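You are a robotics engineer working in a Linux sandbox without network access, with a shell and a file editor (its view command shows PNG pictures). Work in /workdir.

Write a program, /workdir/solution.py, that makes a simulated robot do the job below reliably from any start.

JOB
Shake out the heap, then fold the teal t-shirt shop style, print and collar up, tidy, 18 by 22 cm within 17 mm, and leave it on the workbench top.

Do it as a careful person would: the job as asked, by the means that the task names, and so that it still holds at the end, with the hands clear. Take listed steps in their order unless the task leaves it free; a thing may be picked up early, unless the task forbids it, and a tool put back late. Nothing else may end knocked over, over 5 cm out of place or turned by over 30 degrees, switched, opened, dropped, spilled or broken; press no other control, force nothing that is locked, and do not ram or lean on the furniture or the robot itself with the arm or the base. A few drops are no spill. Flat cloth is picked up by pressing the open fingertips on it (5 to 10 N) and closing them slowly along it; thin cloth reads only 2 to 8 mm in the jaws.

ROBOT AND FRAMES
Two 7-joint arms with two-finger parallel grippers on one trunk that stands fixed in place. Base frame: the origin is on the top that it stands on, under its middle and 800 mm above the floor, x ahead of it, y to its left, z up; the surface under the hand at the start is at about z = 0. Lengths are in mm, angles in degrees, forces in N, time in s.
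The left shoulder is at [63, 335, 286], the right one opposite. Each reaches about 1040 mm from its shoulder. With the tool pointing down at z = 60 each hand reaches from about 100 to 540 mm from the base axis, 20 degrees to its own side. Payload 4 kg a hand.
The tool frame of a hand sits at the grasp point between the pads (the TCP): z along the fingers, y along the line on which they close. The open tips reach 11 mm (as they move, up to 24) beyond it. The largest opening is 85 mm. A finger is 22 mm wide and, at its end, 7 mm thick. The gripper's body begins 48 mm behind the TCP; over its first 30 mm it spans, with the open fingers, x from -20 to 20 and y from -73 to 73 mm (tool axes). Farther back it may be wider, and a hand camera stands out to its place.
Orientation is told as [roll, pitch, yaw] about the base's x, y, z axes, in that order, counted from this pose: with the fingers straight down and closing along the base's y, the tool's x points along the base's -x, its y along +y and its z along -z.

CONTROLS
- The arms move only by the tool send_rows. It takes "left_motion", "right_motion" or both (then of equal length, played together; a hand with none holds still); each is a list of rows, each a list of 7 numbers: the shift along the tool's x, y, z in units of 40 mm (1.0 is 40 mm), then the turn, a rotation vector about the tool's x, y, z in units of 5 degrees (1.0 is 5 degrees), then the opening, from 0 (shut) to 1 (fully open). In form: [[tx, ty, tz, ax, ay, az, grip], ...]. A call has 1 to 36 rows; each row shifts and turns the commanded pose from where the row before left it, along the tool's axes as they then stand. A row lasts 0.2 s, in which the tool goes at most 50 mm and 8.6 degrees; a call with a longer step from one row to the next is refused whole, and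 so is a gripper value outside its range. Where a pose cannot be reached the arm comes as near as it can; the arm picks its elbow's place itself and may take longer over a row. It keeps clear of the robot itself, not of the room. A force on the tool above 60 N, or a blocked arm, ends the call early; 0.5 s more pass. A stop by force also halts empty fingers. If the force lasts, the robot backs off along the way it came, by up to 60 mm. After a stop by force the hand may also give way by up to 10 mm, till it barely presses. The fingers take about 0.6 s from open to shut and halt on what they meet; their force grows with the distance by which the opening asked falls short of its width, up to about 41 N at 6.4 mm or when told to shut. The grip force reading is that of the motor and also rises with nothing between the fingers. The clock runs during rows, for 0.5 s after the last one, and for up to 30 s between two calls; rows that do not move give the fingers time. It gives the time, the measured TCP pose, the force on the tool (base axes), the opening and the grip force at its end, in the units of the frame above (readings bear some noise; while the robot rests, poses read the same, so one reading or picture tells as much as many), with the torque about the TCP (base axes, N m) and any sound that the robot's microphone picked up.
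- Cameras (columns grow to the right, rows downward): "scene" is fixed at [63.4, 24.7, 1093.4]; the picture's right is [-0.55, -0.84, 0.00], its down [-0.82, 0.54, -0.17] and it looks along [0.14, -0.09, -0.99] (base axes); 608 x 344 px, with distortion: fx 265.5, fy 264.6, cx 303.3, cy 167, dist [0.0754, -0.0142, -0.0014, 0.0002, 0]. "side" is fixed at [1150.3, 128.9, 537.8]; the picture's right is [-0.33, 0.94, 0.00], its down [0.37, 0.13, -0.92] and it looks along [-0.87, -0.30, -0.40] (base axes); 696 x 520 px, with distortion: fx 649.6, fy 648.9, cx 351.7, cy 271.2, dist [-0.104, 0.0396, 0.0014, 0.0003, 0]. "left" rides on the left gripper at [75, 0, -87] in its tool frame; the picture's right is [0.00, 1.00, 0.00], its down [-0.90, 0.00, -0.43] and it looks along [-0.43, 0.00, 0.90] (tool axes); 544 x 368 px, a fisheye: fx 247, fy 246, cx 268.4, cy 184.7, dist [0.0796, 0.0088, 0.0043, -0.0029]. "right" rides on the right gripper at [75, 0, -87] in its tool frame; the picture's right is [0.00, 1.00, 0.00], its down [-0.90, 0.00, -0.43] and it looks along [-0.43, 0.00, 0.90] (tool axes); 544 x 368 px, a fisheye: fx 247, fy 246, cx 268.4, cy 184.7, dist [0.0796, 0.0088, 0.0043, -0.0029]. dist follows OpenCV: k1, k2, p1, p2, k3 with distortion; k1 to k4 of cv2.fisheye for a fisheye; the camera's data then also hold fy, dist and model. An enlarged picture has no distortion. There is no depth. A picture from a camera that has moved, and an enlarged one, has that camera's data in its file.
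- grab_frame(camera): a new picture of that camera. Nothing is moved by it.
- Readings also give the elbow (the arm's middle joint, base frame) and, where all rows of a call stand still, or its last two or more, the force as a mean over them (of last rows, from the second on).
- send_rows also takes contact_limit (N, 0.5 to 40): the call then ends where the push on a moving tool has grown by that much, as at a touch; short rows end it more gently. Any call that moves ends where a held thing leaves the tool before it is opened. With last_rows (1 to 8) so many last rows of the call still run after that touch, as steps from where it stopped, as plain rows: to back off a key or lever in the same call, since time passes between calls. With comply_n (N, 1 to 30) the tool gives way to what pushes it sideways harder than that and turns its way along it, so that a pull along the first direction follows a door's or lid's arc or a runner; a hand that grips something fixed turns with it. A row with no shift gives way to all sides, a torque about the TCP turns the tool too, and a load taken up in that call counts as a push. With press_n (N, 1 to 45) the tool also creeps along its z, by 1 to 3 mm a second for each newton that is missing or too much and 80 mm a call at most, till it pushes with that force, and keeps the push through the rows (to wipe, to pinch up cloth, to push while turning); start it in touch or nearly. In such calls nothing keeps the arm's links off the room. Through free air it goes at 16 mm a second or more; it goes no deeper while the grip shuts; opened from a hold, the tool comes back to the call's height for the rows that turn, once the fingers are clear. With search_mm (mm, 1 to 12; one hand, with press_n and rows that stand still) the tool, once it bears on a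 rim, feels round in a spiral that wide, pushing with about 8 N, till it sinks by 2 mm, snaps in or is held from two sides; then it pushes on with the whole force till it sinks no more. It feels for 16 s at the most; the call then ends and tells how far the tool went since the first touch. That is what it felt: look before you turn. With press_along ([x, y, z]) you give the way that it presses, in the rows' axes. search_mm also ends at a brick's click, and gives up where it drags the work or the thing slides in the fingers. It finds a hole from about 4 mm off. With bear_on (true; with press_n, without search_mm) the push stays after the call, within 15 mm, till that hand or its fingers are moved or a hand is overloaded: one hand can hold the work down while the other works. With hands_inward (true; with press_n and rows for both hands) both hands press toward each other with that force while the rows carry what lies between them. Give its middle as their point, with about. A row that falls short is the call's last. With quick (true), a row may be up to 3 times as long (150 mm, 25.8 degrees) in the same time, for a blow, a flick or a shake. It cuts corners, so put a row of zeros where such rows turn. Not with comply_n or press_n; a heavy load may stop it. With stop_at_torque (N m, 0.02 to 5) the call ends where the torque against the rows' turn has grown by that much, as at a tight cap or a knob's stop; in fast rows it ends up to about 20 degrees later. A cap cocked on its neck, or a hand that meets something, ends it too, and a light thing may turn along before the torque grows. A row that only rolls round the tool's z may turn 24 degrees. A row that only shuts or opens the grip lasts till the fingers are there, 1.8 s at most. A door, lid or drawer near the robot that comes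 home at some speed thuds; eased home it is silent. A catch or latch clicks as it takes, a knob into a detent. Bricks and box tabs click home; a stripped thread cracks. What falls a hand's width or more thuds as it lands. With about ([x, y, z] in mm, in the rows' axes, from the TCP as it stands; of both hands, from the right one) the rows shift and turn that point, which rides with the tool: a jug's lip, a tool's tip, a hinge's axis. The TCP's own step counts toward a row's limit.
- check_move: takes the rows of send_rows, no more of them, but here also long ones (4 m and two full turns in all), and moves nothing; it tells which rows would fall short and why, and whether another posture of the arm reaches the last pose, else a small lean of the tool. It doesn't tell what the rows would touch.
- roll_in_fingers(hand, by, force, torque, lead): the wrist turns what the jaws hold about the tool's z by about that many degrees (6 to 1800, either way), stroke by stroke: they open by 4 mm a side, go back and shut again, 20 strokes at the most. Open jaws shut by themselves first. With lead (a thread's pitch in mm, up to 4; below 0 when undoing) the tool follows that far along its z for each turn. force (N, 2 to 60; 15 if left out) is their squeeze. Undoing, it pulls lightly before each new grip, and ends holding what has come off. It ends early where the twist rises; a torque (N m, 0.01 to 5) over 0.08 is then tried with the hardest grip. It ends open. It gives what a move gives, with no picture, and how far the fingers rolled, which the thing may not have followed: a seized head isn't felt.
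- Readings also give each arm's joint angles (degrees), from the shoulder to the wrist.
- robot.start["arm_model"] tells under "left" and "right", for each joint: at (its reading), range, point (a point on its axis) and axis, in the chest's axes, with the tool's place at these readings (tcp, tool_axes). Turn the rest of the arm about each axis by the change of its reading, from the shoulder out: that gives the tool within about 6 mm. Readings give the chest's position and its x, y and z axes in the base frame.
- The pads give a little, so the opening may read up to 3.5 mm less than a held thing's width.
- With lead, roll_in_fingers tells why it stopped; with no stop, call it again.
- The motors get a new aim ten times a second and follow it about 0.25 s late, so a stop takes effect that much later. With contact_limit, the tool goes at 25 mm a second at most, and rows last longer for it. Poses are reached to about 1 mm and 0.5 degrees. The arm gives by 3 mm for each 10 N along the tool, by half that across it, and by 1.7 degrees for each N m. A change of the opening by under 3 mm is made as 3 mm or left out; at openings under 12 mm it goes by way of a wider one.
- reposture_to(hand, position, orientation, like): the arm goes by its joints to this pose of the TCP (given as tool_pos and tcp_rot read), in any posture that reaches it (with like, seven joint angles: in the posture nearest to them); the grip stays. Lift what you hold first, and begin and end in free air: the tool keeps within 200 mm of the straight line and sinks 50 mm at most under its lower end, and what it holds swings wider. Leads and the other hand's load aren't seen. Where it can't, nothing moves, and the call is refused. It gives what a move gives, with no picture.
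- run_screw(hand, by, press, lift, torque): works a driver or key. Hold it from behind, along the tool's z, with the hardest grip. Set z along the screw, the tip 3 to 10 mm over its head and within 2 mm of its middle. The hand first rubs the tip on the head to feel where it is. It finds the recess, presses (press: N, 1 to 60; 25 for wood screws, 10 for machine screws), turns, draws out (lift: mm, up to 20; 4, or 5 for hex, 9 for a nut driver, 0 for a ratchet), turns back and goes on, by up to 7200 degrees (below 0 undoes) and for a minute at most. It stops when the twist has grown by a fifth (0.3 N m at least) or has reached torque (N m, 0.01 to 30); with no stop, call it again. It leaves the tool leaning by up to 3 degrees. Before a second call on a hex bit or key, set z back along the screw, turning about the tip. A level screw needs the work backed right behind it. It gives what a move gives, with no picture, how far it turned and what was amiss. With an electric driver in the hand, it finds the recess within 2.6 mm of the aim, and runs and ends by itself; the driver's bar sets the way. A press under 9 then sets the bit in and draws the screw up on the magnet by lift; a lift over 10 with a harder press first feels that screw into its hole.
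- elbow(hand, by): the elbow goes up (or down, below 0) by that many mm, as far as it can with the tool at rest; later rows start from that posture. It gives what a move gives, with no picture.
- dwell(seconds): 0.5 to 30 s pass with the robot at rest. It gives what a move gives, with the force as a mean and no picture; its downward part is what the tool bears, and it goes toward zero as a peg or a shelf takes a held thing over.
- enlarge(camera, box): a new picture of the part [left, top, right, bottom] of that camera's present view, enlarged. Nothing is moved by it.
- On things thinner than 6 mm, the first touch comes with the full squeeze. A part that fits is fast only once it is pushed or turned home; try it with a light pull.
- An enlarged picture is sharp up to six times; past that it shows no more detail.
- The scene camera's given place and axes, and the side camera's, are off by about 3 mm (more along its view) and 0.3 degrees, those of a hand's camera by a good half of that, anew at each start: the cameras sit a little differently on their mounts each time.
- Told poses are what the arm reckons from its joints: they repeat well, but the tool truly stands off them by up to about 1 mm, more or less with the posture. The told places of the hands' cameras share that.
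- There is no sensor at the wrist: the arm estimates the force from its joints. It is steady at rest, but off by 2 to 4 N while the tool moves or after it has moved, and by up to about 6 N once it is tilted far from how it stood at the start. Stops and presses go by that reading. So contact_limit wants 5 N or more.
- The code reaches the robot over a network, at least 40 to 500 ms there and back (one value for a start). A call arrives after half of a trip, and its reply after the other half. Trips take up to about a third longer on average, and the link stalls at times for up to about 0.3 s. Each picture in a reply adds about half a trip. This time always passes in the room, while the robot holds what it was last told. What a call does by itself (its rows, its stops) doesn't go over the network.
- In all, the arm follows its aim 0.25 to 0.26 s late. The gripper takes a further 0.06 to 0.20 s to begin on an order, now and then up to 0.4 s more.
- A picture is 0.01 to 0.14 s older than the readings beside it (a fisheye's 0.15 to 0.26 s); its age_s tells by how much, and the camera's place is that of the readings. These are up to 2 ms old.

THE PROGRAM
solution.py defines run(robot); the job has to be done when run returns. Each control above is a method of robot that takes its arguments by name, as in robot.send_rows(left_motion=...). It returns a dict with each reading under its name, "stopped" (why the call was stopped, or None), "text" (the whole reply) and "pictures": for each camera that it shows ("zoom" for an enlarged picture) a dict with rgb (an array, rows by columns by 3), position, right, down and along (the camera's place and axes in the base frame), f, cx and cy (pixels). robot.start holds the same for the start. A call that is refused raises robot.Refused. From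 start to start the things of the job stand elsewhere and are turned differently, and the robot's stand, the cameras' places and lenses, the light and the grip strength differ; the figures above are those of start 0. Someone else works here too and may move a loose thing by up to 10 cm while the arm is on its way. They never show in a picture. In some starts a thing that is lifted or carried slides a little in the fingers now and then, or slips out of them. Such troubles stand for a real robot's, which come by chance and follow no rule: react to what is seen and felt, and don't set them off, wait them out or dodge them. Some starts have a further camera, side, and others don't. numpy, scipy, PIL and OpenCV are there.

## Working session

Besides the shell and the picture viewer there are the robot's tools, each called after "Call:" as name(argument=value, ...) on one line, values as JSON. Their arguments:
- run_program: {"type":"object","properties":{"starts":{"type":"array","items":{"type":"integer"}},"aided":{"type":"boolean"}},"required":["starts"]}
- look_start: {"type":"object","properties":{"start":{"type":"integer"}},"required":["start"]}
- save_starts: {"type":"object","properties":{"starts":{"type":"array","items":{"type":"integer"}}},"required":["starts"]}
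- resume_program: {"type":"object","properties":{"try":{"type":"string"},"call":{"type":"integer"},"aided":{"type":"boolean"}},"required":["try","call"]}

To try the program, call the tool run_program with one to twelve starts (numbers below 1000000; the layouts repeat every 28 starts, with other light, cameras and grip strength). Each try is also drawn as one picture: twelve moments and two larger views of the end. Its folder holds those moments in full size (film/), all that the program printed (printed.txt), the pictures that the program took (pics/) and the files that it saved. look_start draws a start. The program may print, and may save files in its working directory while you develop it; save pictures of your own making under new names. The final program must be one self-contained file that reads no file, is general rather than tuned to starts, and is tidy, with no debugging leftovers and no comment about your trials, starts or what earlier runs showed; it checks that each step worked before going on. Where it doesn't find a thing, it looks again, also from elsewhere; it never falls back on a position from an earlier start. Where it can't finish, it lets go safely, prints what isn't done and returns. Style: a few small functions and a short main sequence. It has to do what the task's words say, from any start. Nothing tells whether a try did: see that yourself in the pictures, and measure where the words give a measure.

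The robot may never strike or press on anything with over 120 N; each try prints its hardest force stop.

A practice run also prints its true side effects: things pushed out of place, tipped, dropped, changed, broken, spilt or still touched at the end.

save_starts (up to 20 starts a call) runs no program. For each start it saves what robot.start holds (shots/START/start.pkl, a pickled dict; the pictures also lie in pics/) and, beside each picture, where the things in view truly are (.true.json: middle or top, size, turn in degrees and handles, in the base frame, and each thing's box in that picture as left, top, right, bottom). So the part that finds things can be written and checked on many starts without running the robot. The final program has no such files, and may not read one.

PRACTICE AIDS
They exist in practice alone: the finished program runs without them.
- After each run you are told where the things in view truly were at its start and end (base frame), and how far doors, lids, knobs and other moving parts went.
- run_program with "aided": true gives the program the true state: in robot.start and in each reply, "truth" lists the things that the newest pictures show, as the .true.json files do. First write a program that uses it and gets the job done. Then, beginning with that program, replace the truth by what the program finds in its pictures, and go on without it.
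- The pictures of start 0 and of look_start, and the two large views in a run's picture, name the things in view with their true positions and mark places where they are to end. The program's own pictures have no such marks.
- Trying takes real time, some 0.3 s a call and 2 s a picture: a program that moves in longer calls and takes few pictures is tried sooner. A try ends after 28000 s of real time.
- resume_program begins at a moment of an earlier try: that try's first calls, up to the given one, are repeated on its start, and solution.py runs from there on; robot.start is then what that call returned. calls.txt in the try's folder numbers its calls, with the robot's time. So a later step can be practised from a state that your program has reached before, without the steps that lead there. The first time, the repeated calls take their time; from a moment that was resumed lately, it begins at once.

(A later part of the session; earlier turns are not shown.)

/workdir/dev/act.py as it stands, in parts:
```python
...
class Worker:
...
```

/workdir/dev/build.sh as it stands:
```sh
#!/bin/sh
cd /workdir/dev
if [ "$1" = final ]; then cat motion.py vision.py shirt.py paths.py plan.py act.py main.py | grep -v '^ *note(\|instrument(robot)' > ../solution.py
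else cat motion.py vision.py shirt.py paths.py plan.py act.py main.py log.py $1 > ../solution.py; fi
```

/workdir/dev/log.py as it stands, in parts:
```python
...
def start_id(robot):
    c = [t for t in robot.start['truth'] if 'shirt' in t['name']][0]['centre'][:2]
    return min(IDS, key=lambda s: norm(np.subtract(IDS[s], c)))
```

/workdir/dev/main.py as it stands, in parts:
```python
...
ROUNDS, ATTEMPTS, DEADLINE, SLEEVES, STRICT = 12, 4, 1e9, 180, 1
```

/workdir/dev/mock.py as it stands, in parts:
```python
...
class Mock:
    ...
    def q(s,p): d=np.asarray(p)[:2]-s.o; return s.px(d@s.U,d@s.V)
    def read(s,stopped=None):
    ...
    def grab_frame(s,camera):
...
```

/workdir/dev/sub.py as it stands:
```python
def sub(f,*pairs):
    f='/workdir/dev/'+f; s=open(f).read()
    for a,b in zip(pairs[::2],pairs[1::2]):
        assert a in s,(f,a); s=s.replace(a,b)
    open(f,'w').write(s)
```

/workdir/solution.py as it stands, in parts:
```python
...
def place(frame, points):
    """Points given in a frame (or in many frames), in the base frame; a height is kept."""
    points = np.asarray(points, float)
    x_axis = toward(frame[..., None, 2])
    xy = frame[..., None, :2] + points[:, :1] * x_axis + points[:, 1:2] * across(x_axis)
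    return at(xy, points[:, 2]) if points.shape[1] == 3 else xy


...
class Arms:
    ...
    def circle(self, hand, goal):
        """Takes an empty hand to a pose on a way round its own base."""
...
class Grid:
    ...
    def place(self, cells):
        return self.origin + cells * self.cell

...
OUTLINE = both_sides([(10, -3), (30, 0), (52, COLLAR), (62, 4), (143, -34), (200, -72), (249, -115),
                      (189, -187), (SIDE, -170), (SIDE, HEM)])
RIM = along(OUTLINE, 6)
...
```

```bash
cd /workdir && cat dev/log.py dev/mock.py dev/x4.py dev/x6.py dev/sub.py
```

```text
import pickle, time
LOG = None
class Logged:
    def __init__(s, robot):
        s.r = robot; s.start = robot.start; s.Refused = robot.Refused; s.t0 = time.time(); s.n = 0; s.k = 0; s.truth = None; s.t = 0
        s.f = open('log.pkl', 'wb'); pickle.dump(('start', {}, dict(robot.start)), s.f); s.txt = open('log.txt', 'w')
    def say(s, *a): print(*a, file=s.txt, flush=True)
    def __getattr__(s, name):
        def call(**kw):
            try:
                r = getattr(s.r, name)(**kw)
            except s.Refused as e:
                s.say('REFUSED', name, kw.get('hand'), np.round(kw.get('position', 0)), e); raise
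            s.n += 1; s.t = r.get('time_s') or s.t
            pickle.dump((name, kw, dict(r)), s.f); s.f.flush()
            line = f"#{s.n} {name} t={r.get('time_s')} real={time.time()-s.t0:.0f} " + ' '.join(f'{k}={len(v) if "motion" in k else np.round(v).astype(int).tolist() if isinstance(v, list) else v}' for k, v in kw.items() if k != 'orientation')
            if r.get('stopped'): line += f" STOP={r['stopped'][:100]}"
            for h in ('left', 'right'):
                if h + '_tool_pos' in r and (h + '_motion' in kw or kw.get('hand') == h):
                    line += f"\n     {h[0]} p={r[h+'_tool_pos']} r={[round(x) for x in r[h+'_tcp_rot']]} F={r[h+'_force']} w={r[h+'_gripper_width']} g={r[h+'_grip_force']} q={[round(x) for x in r[h+'_joint angles']]}"
            extra = [l for l in r.get('text', '').split('\n') if not l.startswith(('left_', 'right_', 'chest', 'time_s', 'stopped in')) and 'joints allow' not in l]
            if extra and name not in ('grab_frame', 'enlarge'): line += '\n     ' + ' | '.join(extra)[:300]
            for t in r.get('truth', []):
                if 'shirt' in t['name']: s.truth = t
            s.say(line)
            return r
        return call
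def note(text, sight=None, frame=None):
    if LOG is None: return
    LOG.say(f'NOTE #{LOG.n} t={LOG.t}', text)
    if sight is not None:
        LOG.k += 1
        if LOG.truth:
            t = LOG.truth; c = np.array(t['corners'])[:, :2]
            LOG.say(f"TRUTH open={t.get('lies_open')} top={t['top_z']} size={norm(c - np.roll(c, 1, 0)).round()[:2]}", {k: v for k, v in t.items() if k not in ('name', 'box', 'corners', 'lies_open', 'top_z')})
        pickle.dump((text, sight.view.pictures, sight.grid.origin + 510, frame, LOG.truth, LOG.n), open(f'sight{LOG.k:02d}.pkl', 'wb'))
def snap(worker, hand, rad=90):
    p = LOG.start['pictures'].get('side') or SIDE_CAM.setdefault('p', None) or SIDE_CAM.__setitem__('p', LOG.grab_frame(camera='side')['pictures']['side']) or SIDE_CAM['p']
    P = worker.arms.now(hand)[:3] - UP * (rad - 90); (u, v), r = project(p, P), p['f'] * rad / ((P - p['position']) @ p['along']); H, W = p['rgb'].shape[:2]
    if r < u < W - r and r < v < H - r:
        LOG.enlarge(camera='side', box=[float(x) for x in (max(0, u - 1.3 * r), v - r, min(W, u + 1.3 * r), v + r)])
SIDE_CAM = {}
def instrument(robot):
    global LOG
    LOG = Logged(robot)
    init = Sight.__init__
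    def keep(s, view, middle): init(s, view, middle); s.view = view
    Sight.__init__ = keep
    def logged(cls, name):
        f = getattr(cls, name)
        def g(*a, **k):
            t = time.process_time(); r = f(*a, **k); LOG.say('PLAN', name, str(r).replace('\n', ' ')[:60], f'{time.process_time() - t:.1f}s'); return r
        setattr(cls, name, g)
    np.set_printoptions(precision=0, suppress=True)
    for n in ('strip', 'fold_places'): logged(Planner, n)
    if 'variant' in globals(): variant(robot)
    return LOG
IDS = {0: (549, -244), 1: (169, -573), 2: (123, -67), 3: (582, -325), 4: (496, -242), 5: (586, -296), 6: (77, 850), 7: (511, -254), 8: (39, 843), 9: (47, 808), 10: (481, -174), 11: (519, -224), 12: (614, -310), 13: (580, -326), 14: (164, -96), 15: (419, -230), 16: (368, 545), 17: (46, 836), 18: (528, -258), 19: (513, -303), 20: (586, -309), 21: (52, 805), 22: (488, -166), 23: (423, -245), 24: (408, -227), 25: (64, 812), 26: (531, -237), 27: (441, -222)}
def start_id(robot):
    c = [t for t in robot.start['truth'] if 'shirt' in t['name']][0]['centre'][:2]
    return min(IDS, key=lambda s: norm(np.subtract(IDS[s], c)))
from tools import *
import time
src=open('solution.py').read(); exec(src)
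def bench_frame(s):
    T=[t for f in glob.glob(f'/workdir/shots/{s}/pics/*.true.json') for t in json.load(open(f))['things']]
    b=[t for t in T if t['name']=='workbench top'][0]; sh=[t for t in T if 'shirt' in t['name']][0]
    o=np.array(b['top'][:2]); U=toward(b['yaw'])
    if (np.array(sh['centre'][:2])-o)@U>0: U=-U
    return o,U,across(U),sh
class Mock:
    class Refused(Exception): pass
    def __init__(s,n):
        s.start=pickle.load(open(f'/workdir/shots/{n}/start.pkl','rb')); s.o,s.U,s.V,sh=bench_frame(n)
        s.a=Arms(s); s.st={h:list(s.a.tool(h)) for h in HANDS}; s.w={h:85. for h in HANDS}; s.t=0; s.j7={h:s.start[h+'_joint angles'][6] for h in HANDS}
        s.cloth=np.array(sh['centre'][:2])+np.array([r*toward(a) for a,r in zip(range(0,360,40),(90,95,100,90,125,90,100,95,110))]); s.print=None
        s.tex=np.full((500,1000,3),70,np.uint8); R=lambda u0,v0,u1,v1,c:cv2.rectangle(s.tex,s.px(u0,v0),s.px(u1,v1),c,-1)
        R(-980,-362,980,220,(200,190,170))
        for b in ((-745,-65,-660,10),(-770,90,-685,160),(-980,-90,-800,220),(45,90,160,230),(525,15,980,170),(550,-90,980,-35)): R(*b,(60,60,120))
        for p,r in ((s.a.shoulder['left'],50),(s.a.shoulder['right'],50),(np.zeros(2),55)): cv2.circle(s.tex,s.q(p),int(r/2),(120,120,130),-1)
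        s.trace=[]; s.worst=0; s.start['truth']=[sh]
    def px(s,u,v): return (int(u/2+500),int(250-v/2))
    def q(s,p): d=np.asarray(p)[:2]-s.o; return s.px(d@s.U,d@s.V)
    def read(s,stopped=None):
        r={'time_s':round(s.t,1),'stopped':stopped,'text':''}
        for h,(p,A) in s.st.items():
            tip=p+TIP*A[:,2]; lean=unit(A[:2,2])*between(A[:,2],-UP); L,st=arm_links(s.a.shoulder[h],tip,lean); e=L[2]
            up=Rotation.from_rotvec([-lean[1],lean[0],0],degrees=True).as_matrix()@A
            j=s.a.wrist_sign[h]*(s.a.bearing(h,p)+180-heading(-up[:,0])); s.j7[h]+=wrap(j-s.j7[h])
            if st>15 or abs(s.j7[h])>172: s.say.add(f'{h[0]} strain {st:.0f} j7 {s.j7[h]:.0f} z {tip[2]:.0f}')
            r.update({h+'_tool_pos':p.round(1).tolist(),h+'_tcp_rot':Rotation.from_matrix(A@DOWN).as_euler('xyz',degrees=True).tolist(),h+'_gripper_width':max(s.w[h],3),h+'_grip_force':0,h+'_force':[0,0,0],h+'_elbow':e.tolist(),h+'_joint angles':[0]*6+[s.j7[h]]})
        return r
    say=set()
    def clash(s):
        L=[]; C=[]
        for h,(p,A) in s.st.items():
            tip=p+TIP*A[:,2]; l,st=arm_links(s.a.shoulder[h],tip,unit(A[:2,2])*between(A[:,2],-UP)); L.append(l); C.append(np.array([p+A@[0,0,-87],p+A@[80,0,-87]])); s.low['strain']=max(s.low.get('strain',0),st)
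        for k,v in (('arm',apart(*L)),('mast',min(apart(l,MAST) for l in L)),('cam',min(apart(C[0],L[1]),apart(C[1],L[0]),apart(*C))),('post',min(apart(c,q) for c in C for q in (MAST,*[np.array([at(x,0),x]) for x in s.a.shoulder.values()])))): s.low[k]=min(s.low.get(k,999),v)
    low={}
    def send_rows(s,contact_limit=None,quick=False,press_n=None,**k):
        n=len(next(iter(k.values()))); assert n<=36; s.t+=0.7
        for i in range(n):
            s.t+=0.2
            for key,rows in k.items():
                h=key.split('_')[0]; r=np.array(rows[i]); p,A=s.st[h]; f=3 if quick else 1
                assert norm(r[:3])*40<=50*f and norm(r[3:6])*5<=8.6*f and 0<=r[6]<=1,(r,i,n)
                s.st[h]=[p+A@r[:3]*40,A@Rotation.from_rotvec(r[3:6]*5,degrees=True).as_matrix()]; s.w[h]=r[6]*85
                tip=s.st[h][0]+TIP*s.st[h][1][:,2]
                if s.w[h]<5 or press_n: s.trace.append((h,tip))
                if key==list(k)[-1]: s.clash()
                if contact_limit and (tip[2]<0 or (tip[2]>100 and i>3)): return s.read('touch')
        return s.read()
    def reposture_to(s,hand,position,orientation,like):
        s.st[hand]=[np.array(position),Rotation.from_euler('xyz',orientation,degrees=True).as_matrix()@DOWN]; s.j7[hand]=like[6]; s.t+=2; return s.read()
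    def elbow(s,**k): return s.read()
    def picture(s): 
        t=s.tex.copy(); cv2.fillPoly(t,[np.array([s.q(p) for p in s.cloth])],(30,100,100))
        if s.print is not None: cv2.circle(t,s.q(s.print),24,(220,220,200),-1)
        return t
    def enlarge(s,**k): return {}
    def grab_frame(s,camera):
        p=dict(s.start['pictures'][camera]); H,W=p['rgb'].shape[:2]
        if camera in HANDS:
            t,A=s.st[camera]; p.update(position=t+A@[75,0,-87],right=A@[0,1,0],down=A@unit([-.9,0,-.43]),along=A@unit([-.43,0,.9]))
        v,u=np.mgrid[:H,:W]; x,y=(u-p['cx'])/p['f'],(v-p['cy'])/p['f']; r=np.hypot(x,y)+1e-9
        if camera in HANDS:
            th=np.linspace(0,1.5,200); k=np.tan(np.interp(r,th*np.polyval([*p['dist'][::-1],1],th**2),th))/r; x,y=x*k,y*k
        else: p['dist']=[0]*5
        d=x[...,None]*p['right']+y[...,None]*p['down']+p['along']; P=np.array(p['position'])+d*((4-p['position'][2])/np.minimum(d[...,2],-1e-3))[...,None]
        D=P[...,:2]-s.o; p['rgb']=cv2.remap(s.picture(),(D@s.U/2+500).astype('f4'),(250-D@s.V/2).astype('f4'),cv2.INTER_LINEAR)
        return {'pictures':{camera:p}}
ims=[]; os.makedirs('/tmp/mock',exist_ok=True); os.chdir('/tmp/mock')
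def shot(M,text):
    im=M.picture()[...,::-1].copy()
    for h,p in M.trace: cv2.circle(im,M.q(p),2+int(p[2]/80),(0,0,255) if h=='left' else (255,0,0),1)
    M.trace=[]; im=im[110:460,120:820].copy(); cv2.putText(im,text,(5,35),0,1.2,(0,255,255),3); ims.append(im)
    print(' ',text,sorted(M.say)[:2],{k:round(float(v)) for k,v in M.low.items()}); M.say.clear(); M.low.clear()
for n in map(int,sys.argv[1:]):
    exec(src); M=Mock(n); last={}
    def hook(cls,name,after,before=None):
        f=getattr(cls,name)
        def g(*a,**k):
            if before: before(*a[1:],**k)
            r=f(*a,**k); after(r,*a[1:],**k); return r
        setattr(cls,name,g)
    hook(Planner,'strip',lambda r,*a:last.update(strip=r[1]))
    def tip(r,*a): M.print=None; M.cloth=place(last['strip'],[(0,12),(-25,-20),(-70,-250),(-70,-380),(0,-445),(70,-380),(70,-250),(25,-20)]); shot(M,f'{n} tip')
    hook(Worker,'shake_out',tip)
    def laid(r,spots,paths,frame,stretch=False,**k):
        grips=paths[:,-1,:2]; was=M.print is not None; M.print=None
        if stretch:
            head=np.argmin([norm(s[0]-last['strip'][:2]) for s in spots]); sg=-np.sign(grips[head][0])
            P=np.vstack([OUTLINE[:10],OUTLINE[13:]]); a,b=np.array([-219,-151]),np.array([155,-412]); x=unit(b-a); T=lambda P:(P-(a+b)/2)@np.array([x,across(x)]).T*[sg,-1]
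            M.cloth=place(frame,T(P))
            last['n']=last.get('n',0)+1
            if sg*int(os.environ.get('CUFF',1))*(-1)**(last['n']+1)>0: M.print=place(frame,T(np.array([[0.,-132]])))[0]
        else: M.cloth=place(frame,OUTLINE); last['lo'],last['hi']=np.array([-999.,-999]),np.array([999.,999]); last['frame']=frame
        shot(M,'lay')
    hook(Worker,'lay',laid)
    def folded(r,frame,fold,*a):
        s,e=within(last['frame'],place(frame,fold[0][[0,-1],:2]))
        if abs(s[0]-e[0])>50: last['hi' if s[0]>0 else 'lo'][0]=(s[0]+e[0]-np.sign(s[0])*9)/2; M.cloth=place(last['frame'],np.clip(RIM,last['lo'],last['hi'])); s[0]<0 and shot(M,'sides')
        else:
            shot(M,'top'); M.cloth=place(last['frame'],np.clip(RIM,last['lo'],[last['hi'][0],-200])); M.print=place(last['frame'],[(0,-280)])[0]
    hook(Worker,'fold',folded)
    t0=time.time(); k=len(ims); run(M); print(f'\n{n}: sim {M.t:.0f} cpu {time.time()-t0:.0f}')
    if os.environ.get('V'): print(''.join(l[:170].rstrip()+'\n' for l in open('log.txt') if l.startswith(('NOTE','PLAN')) and 'body' not in l and (os.environ['V']=='2' or ' grip ' not in l)))
    ims=ims[:k+10]; ims+=[np.zeros_like(ims[0])]*(-len(ims)%5)
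montage(ims,'/workdir/v/a.png',5,340)
def variant(robot):
    for k in ('ROCK', 'DIAGONAL'):
        if k in os.environ: globals()[k] = int(os.environ[k])
def variant(robot):
    global ROCK, DIAGONAL, INSET, TIP_INSET, DEADLINE
    s = start_id(robot)
    DEADLINE = 350
    ROCK, DIAGONAL, INSET, TIP_INSET, hem = {
        0: (45, 0, 26, 32, 0), 3: (60, 0, 22, 26, 0), 5: (0, 1, 30, 32, 0), 12: (30, 0, 26, 32, 1),
        4: (45, 0, 22, 32, 0), 10: (45, 1, 26, 26, 0), 2: (60, 0, 30, 32, 0), 7: (0, 0, 26, 32, 0),
        11: (45, 0, 26, 26, 0), 16: (30, 0, 26, 32, 0), 6: (45, 0, 26, 32, 0), 13: (45, 0, 26, 38, 0)}[s]
    print('variant', s, ROCK, DIAGONAL, INSET, TIP_INSET, hem)
    holds, shake = Worker.holds_of, Worker.shake
    def holds_of(w, sight, frame):
        global HEM_EXTRA
        HEM_EXTRA = -400 if hem and sight.bounds(frame)[1][1] < -50 else 600
        return holds(w, sight, frame)
    def shaken(w, hands, *a):
        shake(w, hands, *a)
        if len(hands) == 2 and 'side' in robot.start['pictures']: w.robot.grab_frame(camera='side')
    Worker.holds_of, Worker.shake = holds_of, shaken
def sub(f,*pairs):
    f='/workdir/dev/'+f; s=open(f).read()
    for a,b in zip(pairs[::2],pairs[1::2]):
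        assert a in s,(f,a); s=s.replace(a,b)
    open(f,'w').write(s)
```

```bash
cd /workdir && python3 - <<'E'
import sys; sys.path.insert(0,'dev')
from sub import sub
s=open('dev/mock.py').read()
a=s.index("        if stretch:\n"); b=s.index("        else: M.cloth=place(frame,OUTLINE)")
s=s[:a]+"""        if stretch:
            P=np.clip(RIM,-999,[999,-100])+(0,120); M.cloth=place(frame,P)
            if int(os.environ.get('UP',0)): M.print=place(frame,np.array([[0.,-78]]))[0]
"""+s[b:]
s=s.replace("if M.print is not None: cv2.circle","XX").replace("cv2.circle(t,s.q(s.print),24","cv2.circle(t,s.q(s.print),30")
open('dev/mock.py','w').write(s)
E
cat > dev/x4.py <<'E'
def variant(robot):
    for k in ('DIP', 'FOLD_LEAN', 'LAY_LEAN', 'PULL'):
        if k in os.environ: globals()[k] = int(os.environ[k])
E
cp solution.py /tmp/solution_run010.py; dev/build.sh x4.py; rm -f v/a.png; V=1 timeout 550 python3 dev/mock.py 0 4 2 16 2>&1 | tail -150
```

```text
  0 tip [] {'strain': 0, 'arm': 347, 'mast': 164, 'cam': 236, 'post': 165}
  lay [] {'strain': 0, 'arm': 171, 'mast': 130, 'cam': 154, 'post': 98}
  lay ['r strain 16 j7 -55 z 210', 'r strain 23 j7 -76 z 266'] {'strain': 42, 'arm': 141, 'mast': 236, 'cam': 130, 'post': 182}
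  sides [] {'strain': 11, 'arm': 180, 'mast': 94, 'cam': 109, 'post': 102}
  top [] {'strain': 0, 'arm': 158, 'mast': 216, 'cam': 83, 'post': 215}
Folded to 179 by 220 mm. True

0: sim 177 cpu 38
NOTE #12 t=9.8 area 29092 share 0.18 print 0 folding -
PLAN fold_places (array([[ 440., -384., -142.],        [ 296.,  -48.,    8.], 7.0s
NOTE #12 t=9.8 sleeve hand 169 191 best place [ 440. -384. -142.] 95
PLAN strip (array([ 494., -264.]), array([152.,  72.,  45.])) 0.5s
NOTE #28 t=41.7 area 45948 share 0.27 print 0 folding -
NOTE #28 t=41.7 spread cost 9 goal [ 200. -336.  120.]
NOTE #47 t=72.9 area 110948 share 0.69 print 60 folding -
PLAN fold_places (array([[ 440., -384., -142.],        [ 464., -384., -135.], 7.6s
NOTE #47 t=72.9 option 1 over False up False reach 0 lay 103 folding 128 goal [272. -48.  15.]
NOTE #47 t=72.9 option 1 over True up False reach 0 lay 44 folding 106 goal [ 440. -360. -142.]
NOTE #47 t=72.9 option -1 over False up False reach 169 lay 76 folding 106 goal [ 440. -360. -142.]
NOTE #47 t=72.9 option -1 over True up False reach 169 lay 128 folding 101 goal [296. -48.   8.]
NOTE #47 t=72.9 chosen [272. -48.  15.]
NOTE #66 t=105.9 area 144352 share 1.00 print 52 folding -
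NOTE #66 t=105.9 fold cost 82 from [[222.0, -115.0], [130.0, -397.0]] to [[-39.0, -115.0], [53.0, -397.0]]
NOTE #80 t=128.2 rect [335. 433.] made 1 low [-246. -420.] high [88. 13.] fill 0.75 print 36 frame [271. -50.  15.]
NOTE #80 t=128.2 fold cost 60 from [[-220.0, -116.0], [-129.0, -399.0]] to [[34.0, -116.0], [-58.0, -399.0]]
NOTE #95 t=152.4 rect [179. 432.] made 2 low [ -90. -419.] high [90. 13.] fill 0.97 print 0 frame [270. -50.  15.]
NOTE #95 t=152.4 fold cost 32 from [[73.0, -29.0], [-66.0, -27.0]] to [[73.0, -403.0], [-66.0, -405.0]]
NOTE #111 t=177.5 rect [179. 220.] made 3 low [ -89. -207.] high [89. 13.] fill 0.99 print 11972 frame [ 325. -255.   15.]
NOTE #112 t=177.5 end

  4 tip ['r strain 0 j7 173 z 266'] {'strain': 0, 'arm': 339, 'mast': 164, 'cam': 236, 'post': 165}
  lay [] {'strain': 0, 'arm': 179, 'mast': 158, 'cam': 132, 'post': 98}
  lay [] {'strain': 17, 'arm': 170, 'mast': 117, 'cam': 123, 'post': 107}
  sides [] {'strain': 3, 'arm': 182, 'mast': 147, 'cam': 157, 'post': 142}
  top ['l strain 17 j7 -113 z -0', 'l strain 18 j7 -113 z 18'] {'strain': 28, 'arm': 158, 'mast': 161, 'cam': 150, 'post': 155}
Folded to 177 by 220 mm. True

4: sim 180 cpu 35
NOTE #12 t=9.8 area 28732 share 0.18 print 0 folding -
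PLAN fold_places (array([[ 440., -360., -135.],        [ 440., -360., -142.], 6.9s
NOTE #12 t=9.8 sleeve hand 161 258 best place [ 440. -360. -135.] 114
PLAN strip (array([ 494., -264.]), array([152.,  72.,  45.])) 0.5s
NOTE #28 t=41.7 area 45932 share 0.27 print 0 folding -
NOTE #28 t=41.7 spread cost 17 goal [440. -72. -45.]
NOTE #48 t=74.0 area 110996 share 0.69 print 56 folding -
PLAN fold_places (array([[ 440., -360., -135.],        [ 440., -360., -142.], 7.0s
NOTE #48 t=74.0 option 1 over False up False reach 856 lay 116 folding 289 goal [224.   0.  22.]
NOTE #48 t=74.0 option 1 over True up False reach 856 lay 175 folding 124 goal [ 440. -360. -142.]
NOTE #48 t=74.0 option -1 over False up False reach 4 lay 46 folding 124 goal [ 440. -360. -142.]
NOTE #48 t=74.0 option -1 over True up False reach 4 lay 142 folding 124 goal [ 440. -360. -142.]
NOTE #48 t=74.0 chosen [ 440. -360. -142.]
NOTE #68 t=108.1 area 143884 share 1.00 print 60 folding -
NOTE #68 t=108.1 fold cost 44 from [[222.0, -114.0], [129.0, -393.0]] to [[-39.0, -114.0], [54.0, -393.0]]
NOTE #83 t=131.9 rect [338. 433.] made 1 low [-248. -419.] high [90. 14.] fill 0.75 print 32 frame [ 440. -361.  217.]
NOTE #83 t=131.9 fold cost 59 from [[-222.0, -114.0], [-129.0, -397.0]] to [[39.0, -114.0], [-54.0, -397.0]]
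NOTE #97 t=154.2 rect [177. 433.] made 2 low [ -89. -420.] high [89. 13.] fill 0.96 print 0 frame [ 439. -362.  217.]
NOTE #97 t=154.2 fold cost 41 from [[72.0, -29.0], [-69.0, -27.0]] to [[72.0, -403.0], [-69.0, -405.0]]
NOTE #113 t=179.9 rect [177. 220.] made 3 low [ -89. -207.] high [89. 13.] fill 0.99 print 11880 frame [ 310. -194.  217.]
NOTE #114 t=179.9 end

  2 tip [] {'strain': 1, 'arm': 243, 'mast': 212, 'cam': 166, 'post': 163}
  lay [] {'strain': 0, 'arm': 173, 'mast': 144, 'cam': 142, 'post': 109}
  lay [] {'strain': 0, 'arm': 171, 'mast': 137, 'cam': 122, 'post': 106}
  sides [] {'strain': 0, 'arm': 183, 'mast': 144, 'cam': 158, 'post': 142}
  top ['r strain 18 j7 -113 z -0', 'r strain 19 j7 -113 z 18'] {'strain': 29, 'arm': 150, 'mast': 158, 'cam': 145, 'post': 161}
Folded to 179 by 221 mm. True

2: sim 180 cpu 34
NOTE #18 t=14.7 area 27456 share 0.17 print 0 folding -
PLAN fold_places (array([[ 464.,  384.,  -45.],        [ 440.,  384.,  -38.], 6.8s
NOTE #18 t=14.7 sleeve hand 141 207 best place [464. 384. -45.] 94
PLAN strip (array([ 170., -102.]), array([344., 336., -22.])) 0.3s
NOTE #34 t=43.4 area 45884 share 0.27 print 0 folding -
NOTE #34 t=43.4 spread cost 16 goal [ 464.  120. -128.]
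NOTE #53 t=74.6 area 111088 share 0.69 print 32 folding -
PLAN fold_places (array([[ 464.,  384.,  -45.],        [ 440.,  384.,  -38.], 6.9s
NOTE #53 t=74.6 option 1 over False up False reach 431 lay 129 folding 115 goal [296.  48. 172.]
NOTE #53 t=74.6 option 1 over True up False reach 431 lay 121 folding 105 goal [440. 360. -38.]
NOTE #53 t=74.6 option -1 over False up False reach 3 lay 45 folding 105 goal [440. 360. -38.]
NOTE #53 t=74.6 option -1 over True up False reach 3 lay 108 folding 115 goal [296.  48. 172.]
NOTE #53 t=74.6 chosen [440. 360. -38.]
NOTE #72 t=107.6 area 143644 share 1.00 print 40 folding -
NOTE #72 t=107.6 fold cost 58 from [[221.0, -113.0], [130.0, -399.0]] to [[-38.0, -113.0], [53.0, -399.0]]
NOTE #86 t=129.9 rect [335. 431.] made 1 low [-246. -420.] high [88. 12.] fill 0.75 print 24 frame [437. 361. 323.]
NOTE #86 t=129.9 fold cost 49 from [[-220.0, -115.0], [-129.0, -396.0]] to [[34.0, -115.0], [-57.0, -396.0]]
NOTE #101 t=153.5 rect [180. 432.] made 2 low [ -90. -419.] high [90. 13.] fill 0.97 print 0 frame [436. 362. 323.]
NOTE #101 t=153.5 fold cost 37 from [[68.0, -24.0], [-72.0, -29.0]] to [[68.0, -408.0], [-72.0, -403.0]]
NOTE #117 t=180.2 rect [179. 221.] made 3 low [ -90. -208.] high [90. 13.] fill 0.99 print 11928 frame [307. 193. 322.]
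NOTE #118 t=180.2 end

  16 tip [] {'strain': 8, 'arm': 263, 'mast': 273, 'cam': 236, 'post': 336}
  lay [] {'strain': 0, 'arm': 177, 'mast': 130, 'cam': 158, 'post': 154}
  lay [] {'strain': 3, 'arm': 182, 'mast': 236, 'cam': 128, 'post': 190}
  sides [] {'strain': 12, 'arm': 188, 'mast': 93, 'cam': 111, 'post': 104}
  top [] {'strain': 0, 'arm': 158, 'mast': 214, 'cam': 81, 'post': 214}
Folded to 178 by 220 mm. True

16: sim 176 cpu 33
NOTE #12 t=9.8 area 28736 share 0.18 print 0 folding -
PLAN fold_places (array([[ 296.,   48.,  172.],        [ 368.,   96., -180.], 7.1s
NOTE #12 t=9.8 sleeve hand 133 170 best place [296.  48. 172.] 89
PLAN strip (array([458., 294.]), array([512., 720., -15.])) 0.4s
NOTE #28 t=39.9 area 46392 share 0.28 print 0 folding -
NOTE #28 t=39.9 spread cost 7 goal [224. 312.  52.]
NOTE #48 t=72.8 area 110944 share 0.69 print 52 folding -
PLAN fold_places (array([[ 488.,  384.,  -45.],        [ 368.,   96., -180.], 6.3s
NOTE #48 t=72.8 option 1 over False up False reach 0 lay 128 folding 97 goal [272.  48. 165.]
NOTE #48 t=72.8 option 1 over True up False reach 0 lay 45 folding 94 goal [440. 360. -38.]
NOTE #48 t=72.8 option -1 over False up False reach 138 lay 70 folding 94 goal [440. 360. -38.]
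NOTE #48 t=72.8 option -1 over True up False reach 138 lay 118 folding 89 goal [296.  48. 172.]
NOTE #48 t=72.8 chosen [272.  48. 165.]
NOTE #67 t=105.0 area 143672 share 1.00 print 60 folding -
NOTE #67 t=105.0 fold cost 58 from [[223.0, -115.0], [129.0, -397.0]] to [[-40.0, -115.0], [54.0, -397.0]]
NOTE #82 t=129.0 rect [337. 432.] made 1 low [-248. -419.] high [88. 13.] fill 0.75 print 16 frame [274.  48. 165.]
NOTE #82 t=129.0 fold cost 40 from [[-222.0, -113.0], [-129.0, -399.0]] to [[36.0, -113.0], [-57.0, -399.0]]
NOTE #96 t=151.3 rect [179. 432.] made 2 low [ -90. -419.] high [90. 13.] fill 0.96 print 0 frame [276.  48. 165.]
NOTE #96 t=151.3 fold cost 32 from [[74.0, -27.0], [-66.0, -27.0]] to [[74.0, -405.0], [-66.0, -405.0]]
NOTE #112 t=176.4 rect [178. 220.] made 3 low [ -89. -207.] high [89. 13.] fill 0.99 print 11964 frame [330. 253. 165.]
NOTE #113 t=176.4 end
```

```bash
cd /workdir && cat > dev/x7.py <<'E'
def variant(robot):
    global DIP, LAY_LEAN, FOLD_LEAN, PULL, DEADLINE, STRICT, ATTEMPTS
    s = start_id(robot)
    DEADLINE, STRICT, ATTEMPTS = 330, 0, 1
    DIP, LAY_LEAN, FOLD_LEAN, PULL = {
        0: (0, 0, 0, 0), 3: (190, 0, 25, 0), 5: (190, 25, 40, 0), 12: (0, 25, 25, 16),
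        4: (190, 0, 0, 16), 7: (0, 0, 40, 16), 10: (190, 25, 25, 0), 11: (0, 25, 0, 0),
        2: (190, 0, 25, 16), 16: (150, 0, 40, 0), 6: (0, 0, 25, 0), 9: (0, 0, 25, 0)}[s]
    print('variant', s, DIP, LAY_LEAN, FOLD_LEAN, PULL)
    by_hem, shake, count = Worker.lay_by_hem, Worker.shake, []
    def lay_by_hem(w, *a):
        global DIP, SLEEVES
        r = by_hem(w, *a)
        if r:
            count.append(1); DIP = 190 - DIP if DIP != 150 else 0
            if len(count) > 1: SLEEVES = 140
        return r
    def shaken(w, hands, *a):
        shake(w, hands, *a)
        if len(hands) == 2 and 'side' in robot.start['pictures']: w.robot.grab_frame(camera='side')
    Worker.lay_by_hem, Worker.shake = lay_by_hem, shaken
E
dev/build.sh x7.py; rm -f v/a.png; timeout 550 python3 dev/mock.py 3 5 6 9 2>&1 | tail -50
```

```text
variant 3 190 0 25 0
  3 tip ['r strain 0 j7 -173 z 293'] {'strain': 0, 'arm': 290, 'mast': 166, 'cam': 236, 'post': 168}
  lay [] {'strain': 0, 'arm': 172, 'mast': 129, 'cam': 150, 'post': 126}
  lay [] {'strain': 0, 'arm': 167, 'mast': 119, 'cam': 113, 'post': 114}
  sides [] {'strain': 0, 'arm': 166, 'mast': 141, 'cam': 139, 'post': 123}
  top ['l strain 26 j7 -113 z -0', 'l strain 26 j7 -113 z 18'] {'strain': 34, 'arm': 154, 'mast': 125, 'cam': 146, 'post': 125}
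Folded to 177 by 221 mm. True

3: sim 181 cpu 34
variant 5 190 25 40 0
  5 tip [] {'strain': 0, 'arm': 121, 'mast': 162, 'cam': 211, 'post': 208}
  lay ['l strain 33 j7 64 z 10', 'l strain 39 j7 61 z 142'] {'strain': 45, 'arm': 114, 'mast': 60, 'cam': 141, 'post': 130}
  lay [] {'strain': 0, 'arm': 110, 'mast': 105, 'cam': 114, 'post': 113}
  sides [] {'strain': 1, 'arm': 151, 'mast': 117, 'cam': 138, 'post': 122}
  top ['l strain 27 j7 -113 z -0', 'l strain 27 j7 -113 z 18'] {'strain': 34, 'arm': 151, 'mast': 106, 'cam': 146, 'post': 106}
Folded to 177 by 221 mm. True

5: sim 182 cpu 35
variant 6 0 0 25 0
  6 tip [] {'strain': 0, 'arm': 352, 'mast': 338, 'cam': 236, 'post': 259}
  lay [] {'strain': 0, 'arm': 190, 'mast': 212, 'cam': 190, 'post': 187}
  lay ['l strain 30 j7 -52 z 314'] {'strain': 33, 'arm': 140, 'mast': 135, 'cam': 109, 'post': 121}
  sides ['r strain 18 j7 -150 z 18', 'r strain 22 j7 -150 z -0'] {'strain': 24, 'arm': 155, 'mast': 109, 'cam': 136, 'post': 113}
  top [] {'strain': 7, 'arm': 137, 'mast': 132, 'cam': 120, 'post': 102}
Folded to 178 by 220 mm. True

6: sim 181 cpu 36
variant 9 0 0 25 0
  9 tip [] {'strain': 10, 'arm': 235, 'mast': 251, 'cam': 233, 'post': 246}
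  lay [] {'strain': 0, 'arm': 190, 'mast': 212, 'cam': 190, 'post': 187}
  lay [] {'strain': 14, 'arm': 140, 'mast': 178, 'cam': 159, 'post': 173}
  sides ['l strain 17 j7 -27 z -0'] {'strain': 17, 'arm': 159, 'mast': 88, 'cam': 108, 'post': 56}
  top [] {'strain': 6, 'arm': 103, 'mast': 135, 'cam': 128, 'post': 110}
Folded to 177 by 220 mm. True

9: sim 179 cpu 39
```

```bash
cd /workdir && python3 - <<'E'
import sys; sys.path.insert(0,'dev')
from sub import sub
sub('x7.py',"    by_hem, shake, count =","    hem_lean, LAY_LEAN = LAY_LEAN, 0\n    by_hem, shake, count =",
"        global DIP, SLEEVES\n        r = by_hem(w, *a)\n","        global DIP, SLEEVES, LAY_LEAN\n        LAY_LEAN = hem_lean\n        r = by_hem(w, *a)\n        LAY_LEAN = 0\n",
"5: (190, 25, 40, 0)","5: (190, 0, 40, 0)")
E
dev/build.sh x7.py; timeout 550 python3 dev/mock.py 12 10 2>&1 | tail -50
```

```text
variant 12 0 25 25 16
  12 tip [] {'strain': 0, 'arm': 316, 'mast': 158, 'cam': 236, 'post': 160}
  lay [] {'strain': 0, 'arm': 171, 'mast': 129, 'cam': 147, 'post': 143}
  lay [] {'strain': 0, 'arm': 110, 'mast': 105, 'cam': 120, 'post': 112}
  sides [] {'strain': 0, 'arm': 166, 'mast': 141, 'cam': 139, 'post': 123}
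  top ['l strain 26 j7 -113 z -0', 'l strain 26 j7 -113 z 18'] {'strain': 34, 'arm': 163, 'mast': 112, 'cam': 83, 'post': 111}
Folded to 177 by 221 mm. True

12: sim 175 cpu 36
variant 10 190 25 25 0
  10 tip ['r strain 0 j7 174 z 274'] {'strain': 0, 'arm': 347, 'mast': 164, 'cam': 236, 'post': 165}
  lay [] {'strain': 0, 'arm': 180, 'mast': 157, 'cam': 130, 'post': 99}
  lay ['l strain 17 j7 -63 z 407'] {'strain': 34, 'arm': 145, 'mast': 154, 'cam': 121, 'post': 107}
  sides [] {'strain': 6, 'arm': 148, 'mast': 99, 'cam': 155, 'post': 109}
  top ['r strain 16 j7 151 z 145'] {'strain': 16, 'arm': 159, 'mast': 158, 'cam': 154, 'post': 105}
Folded to 180 by 220 mm. True

10: sim 183 cpu 37
```

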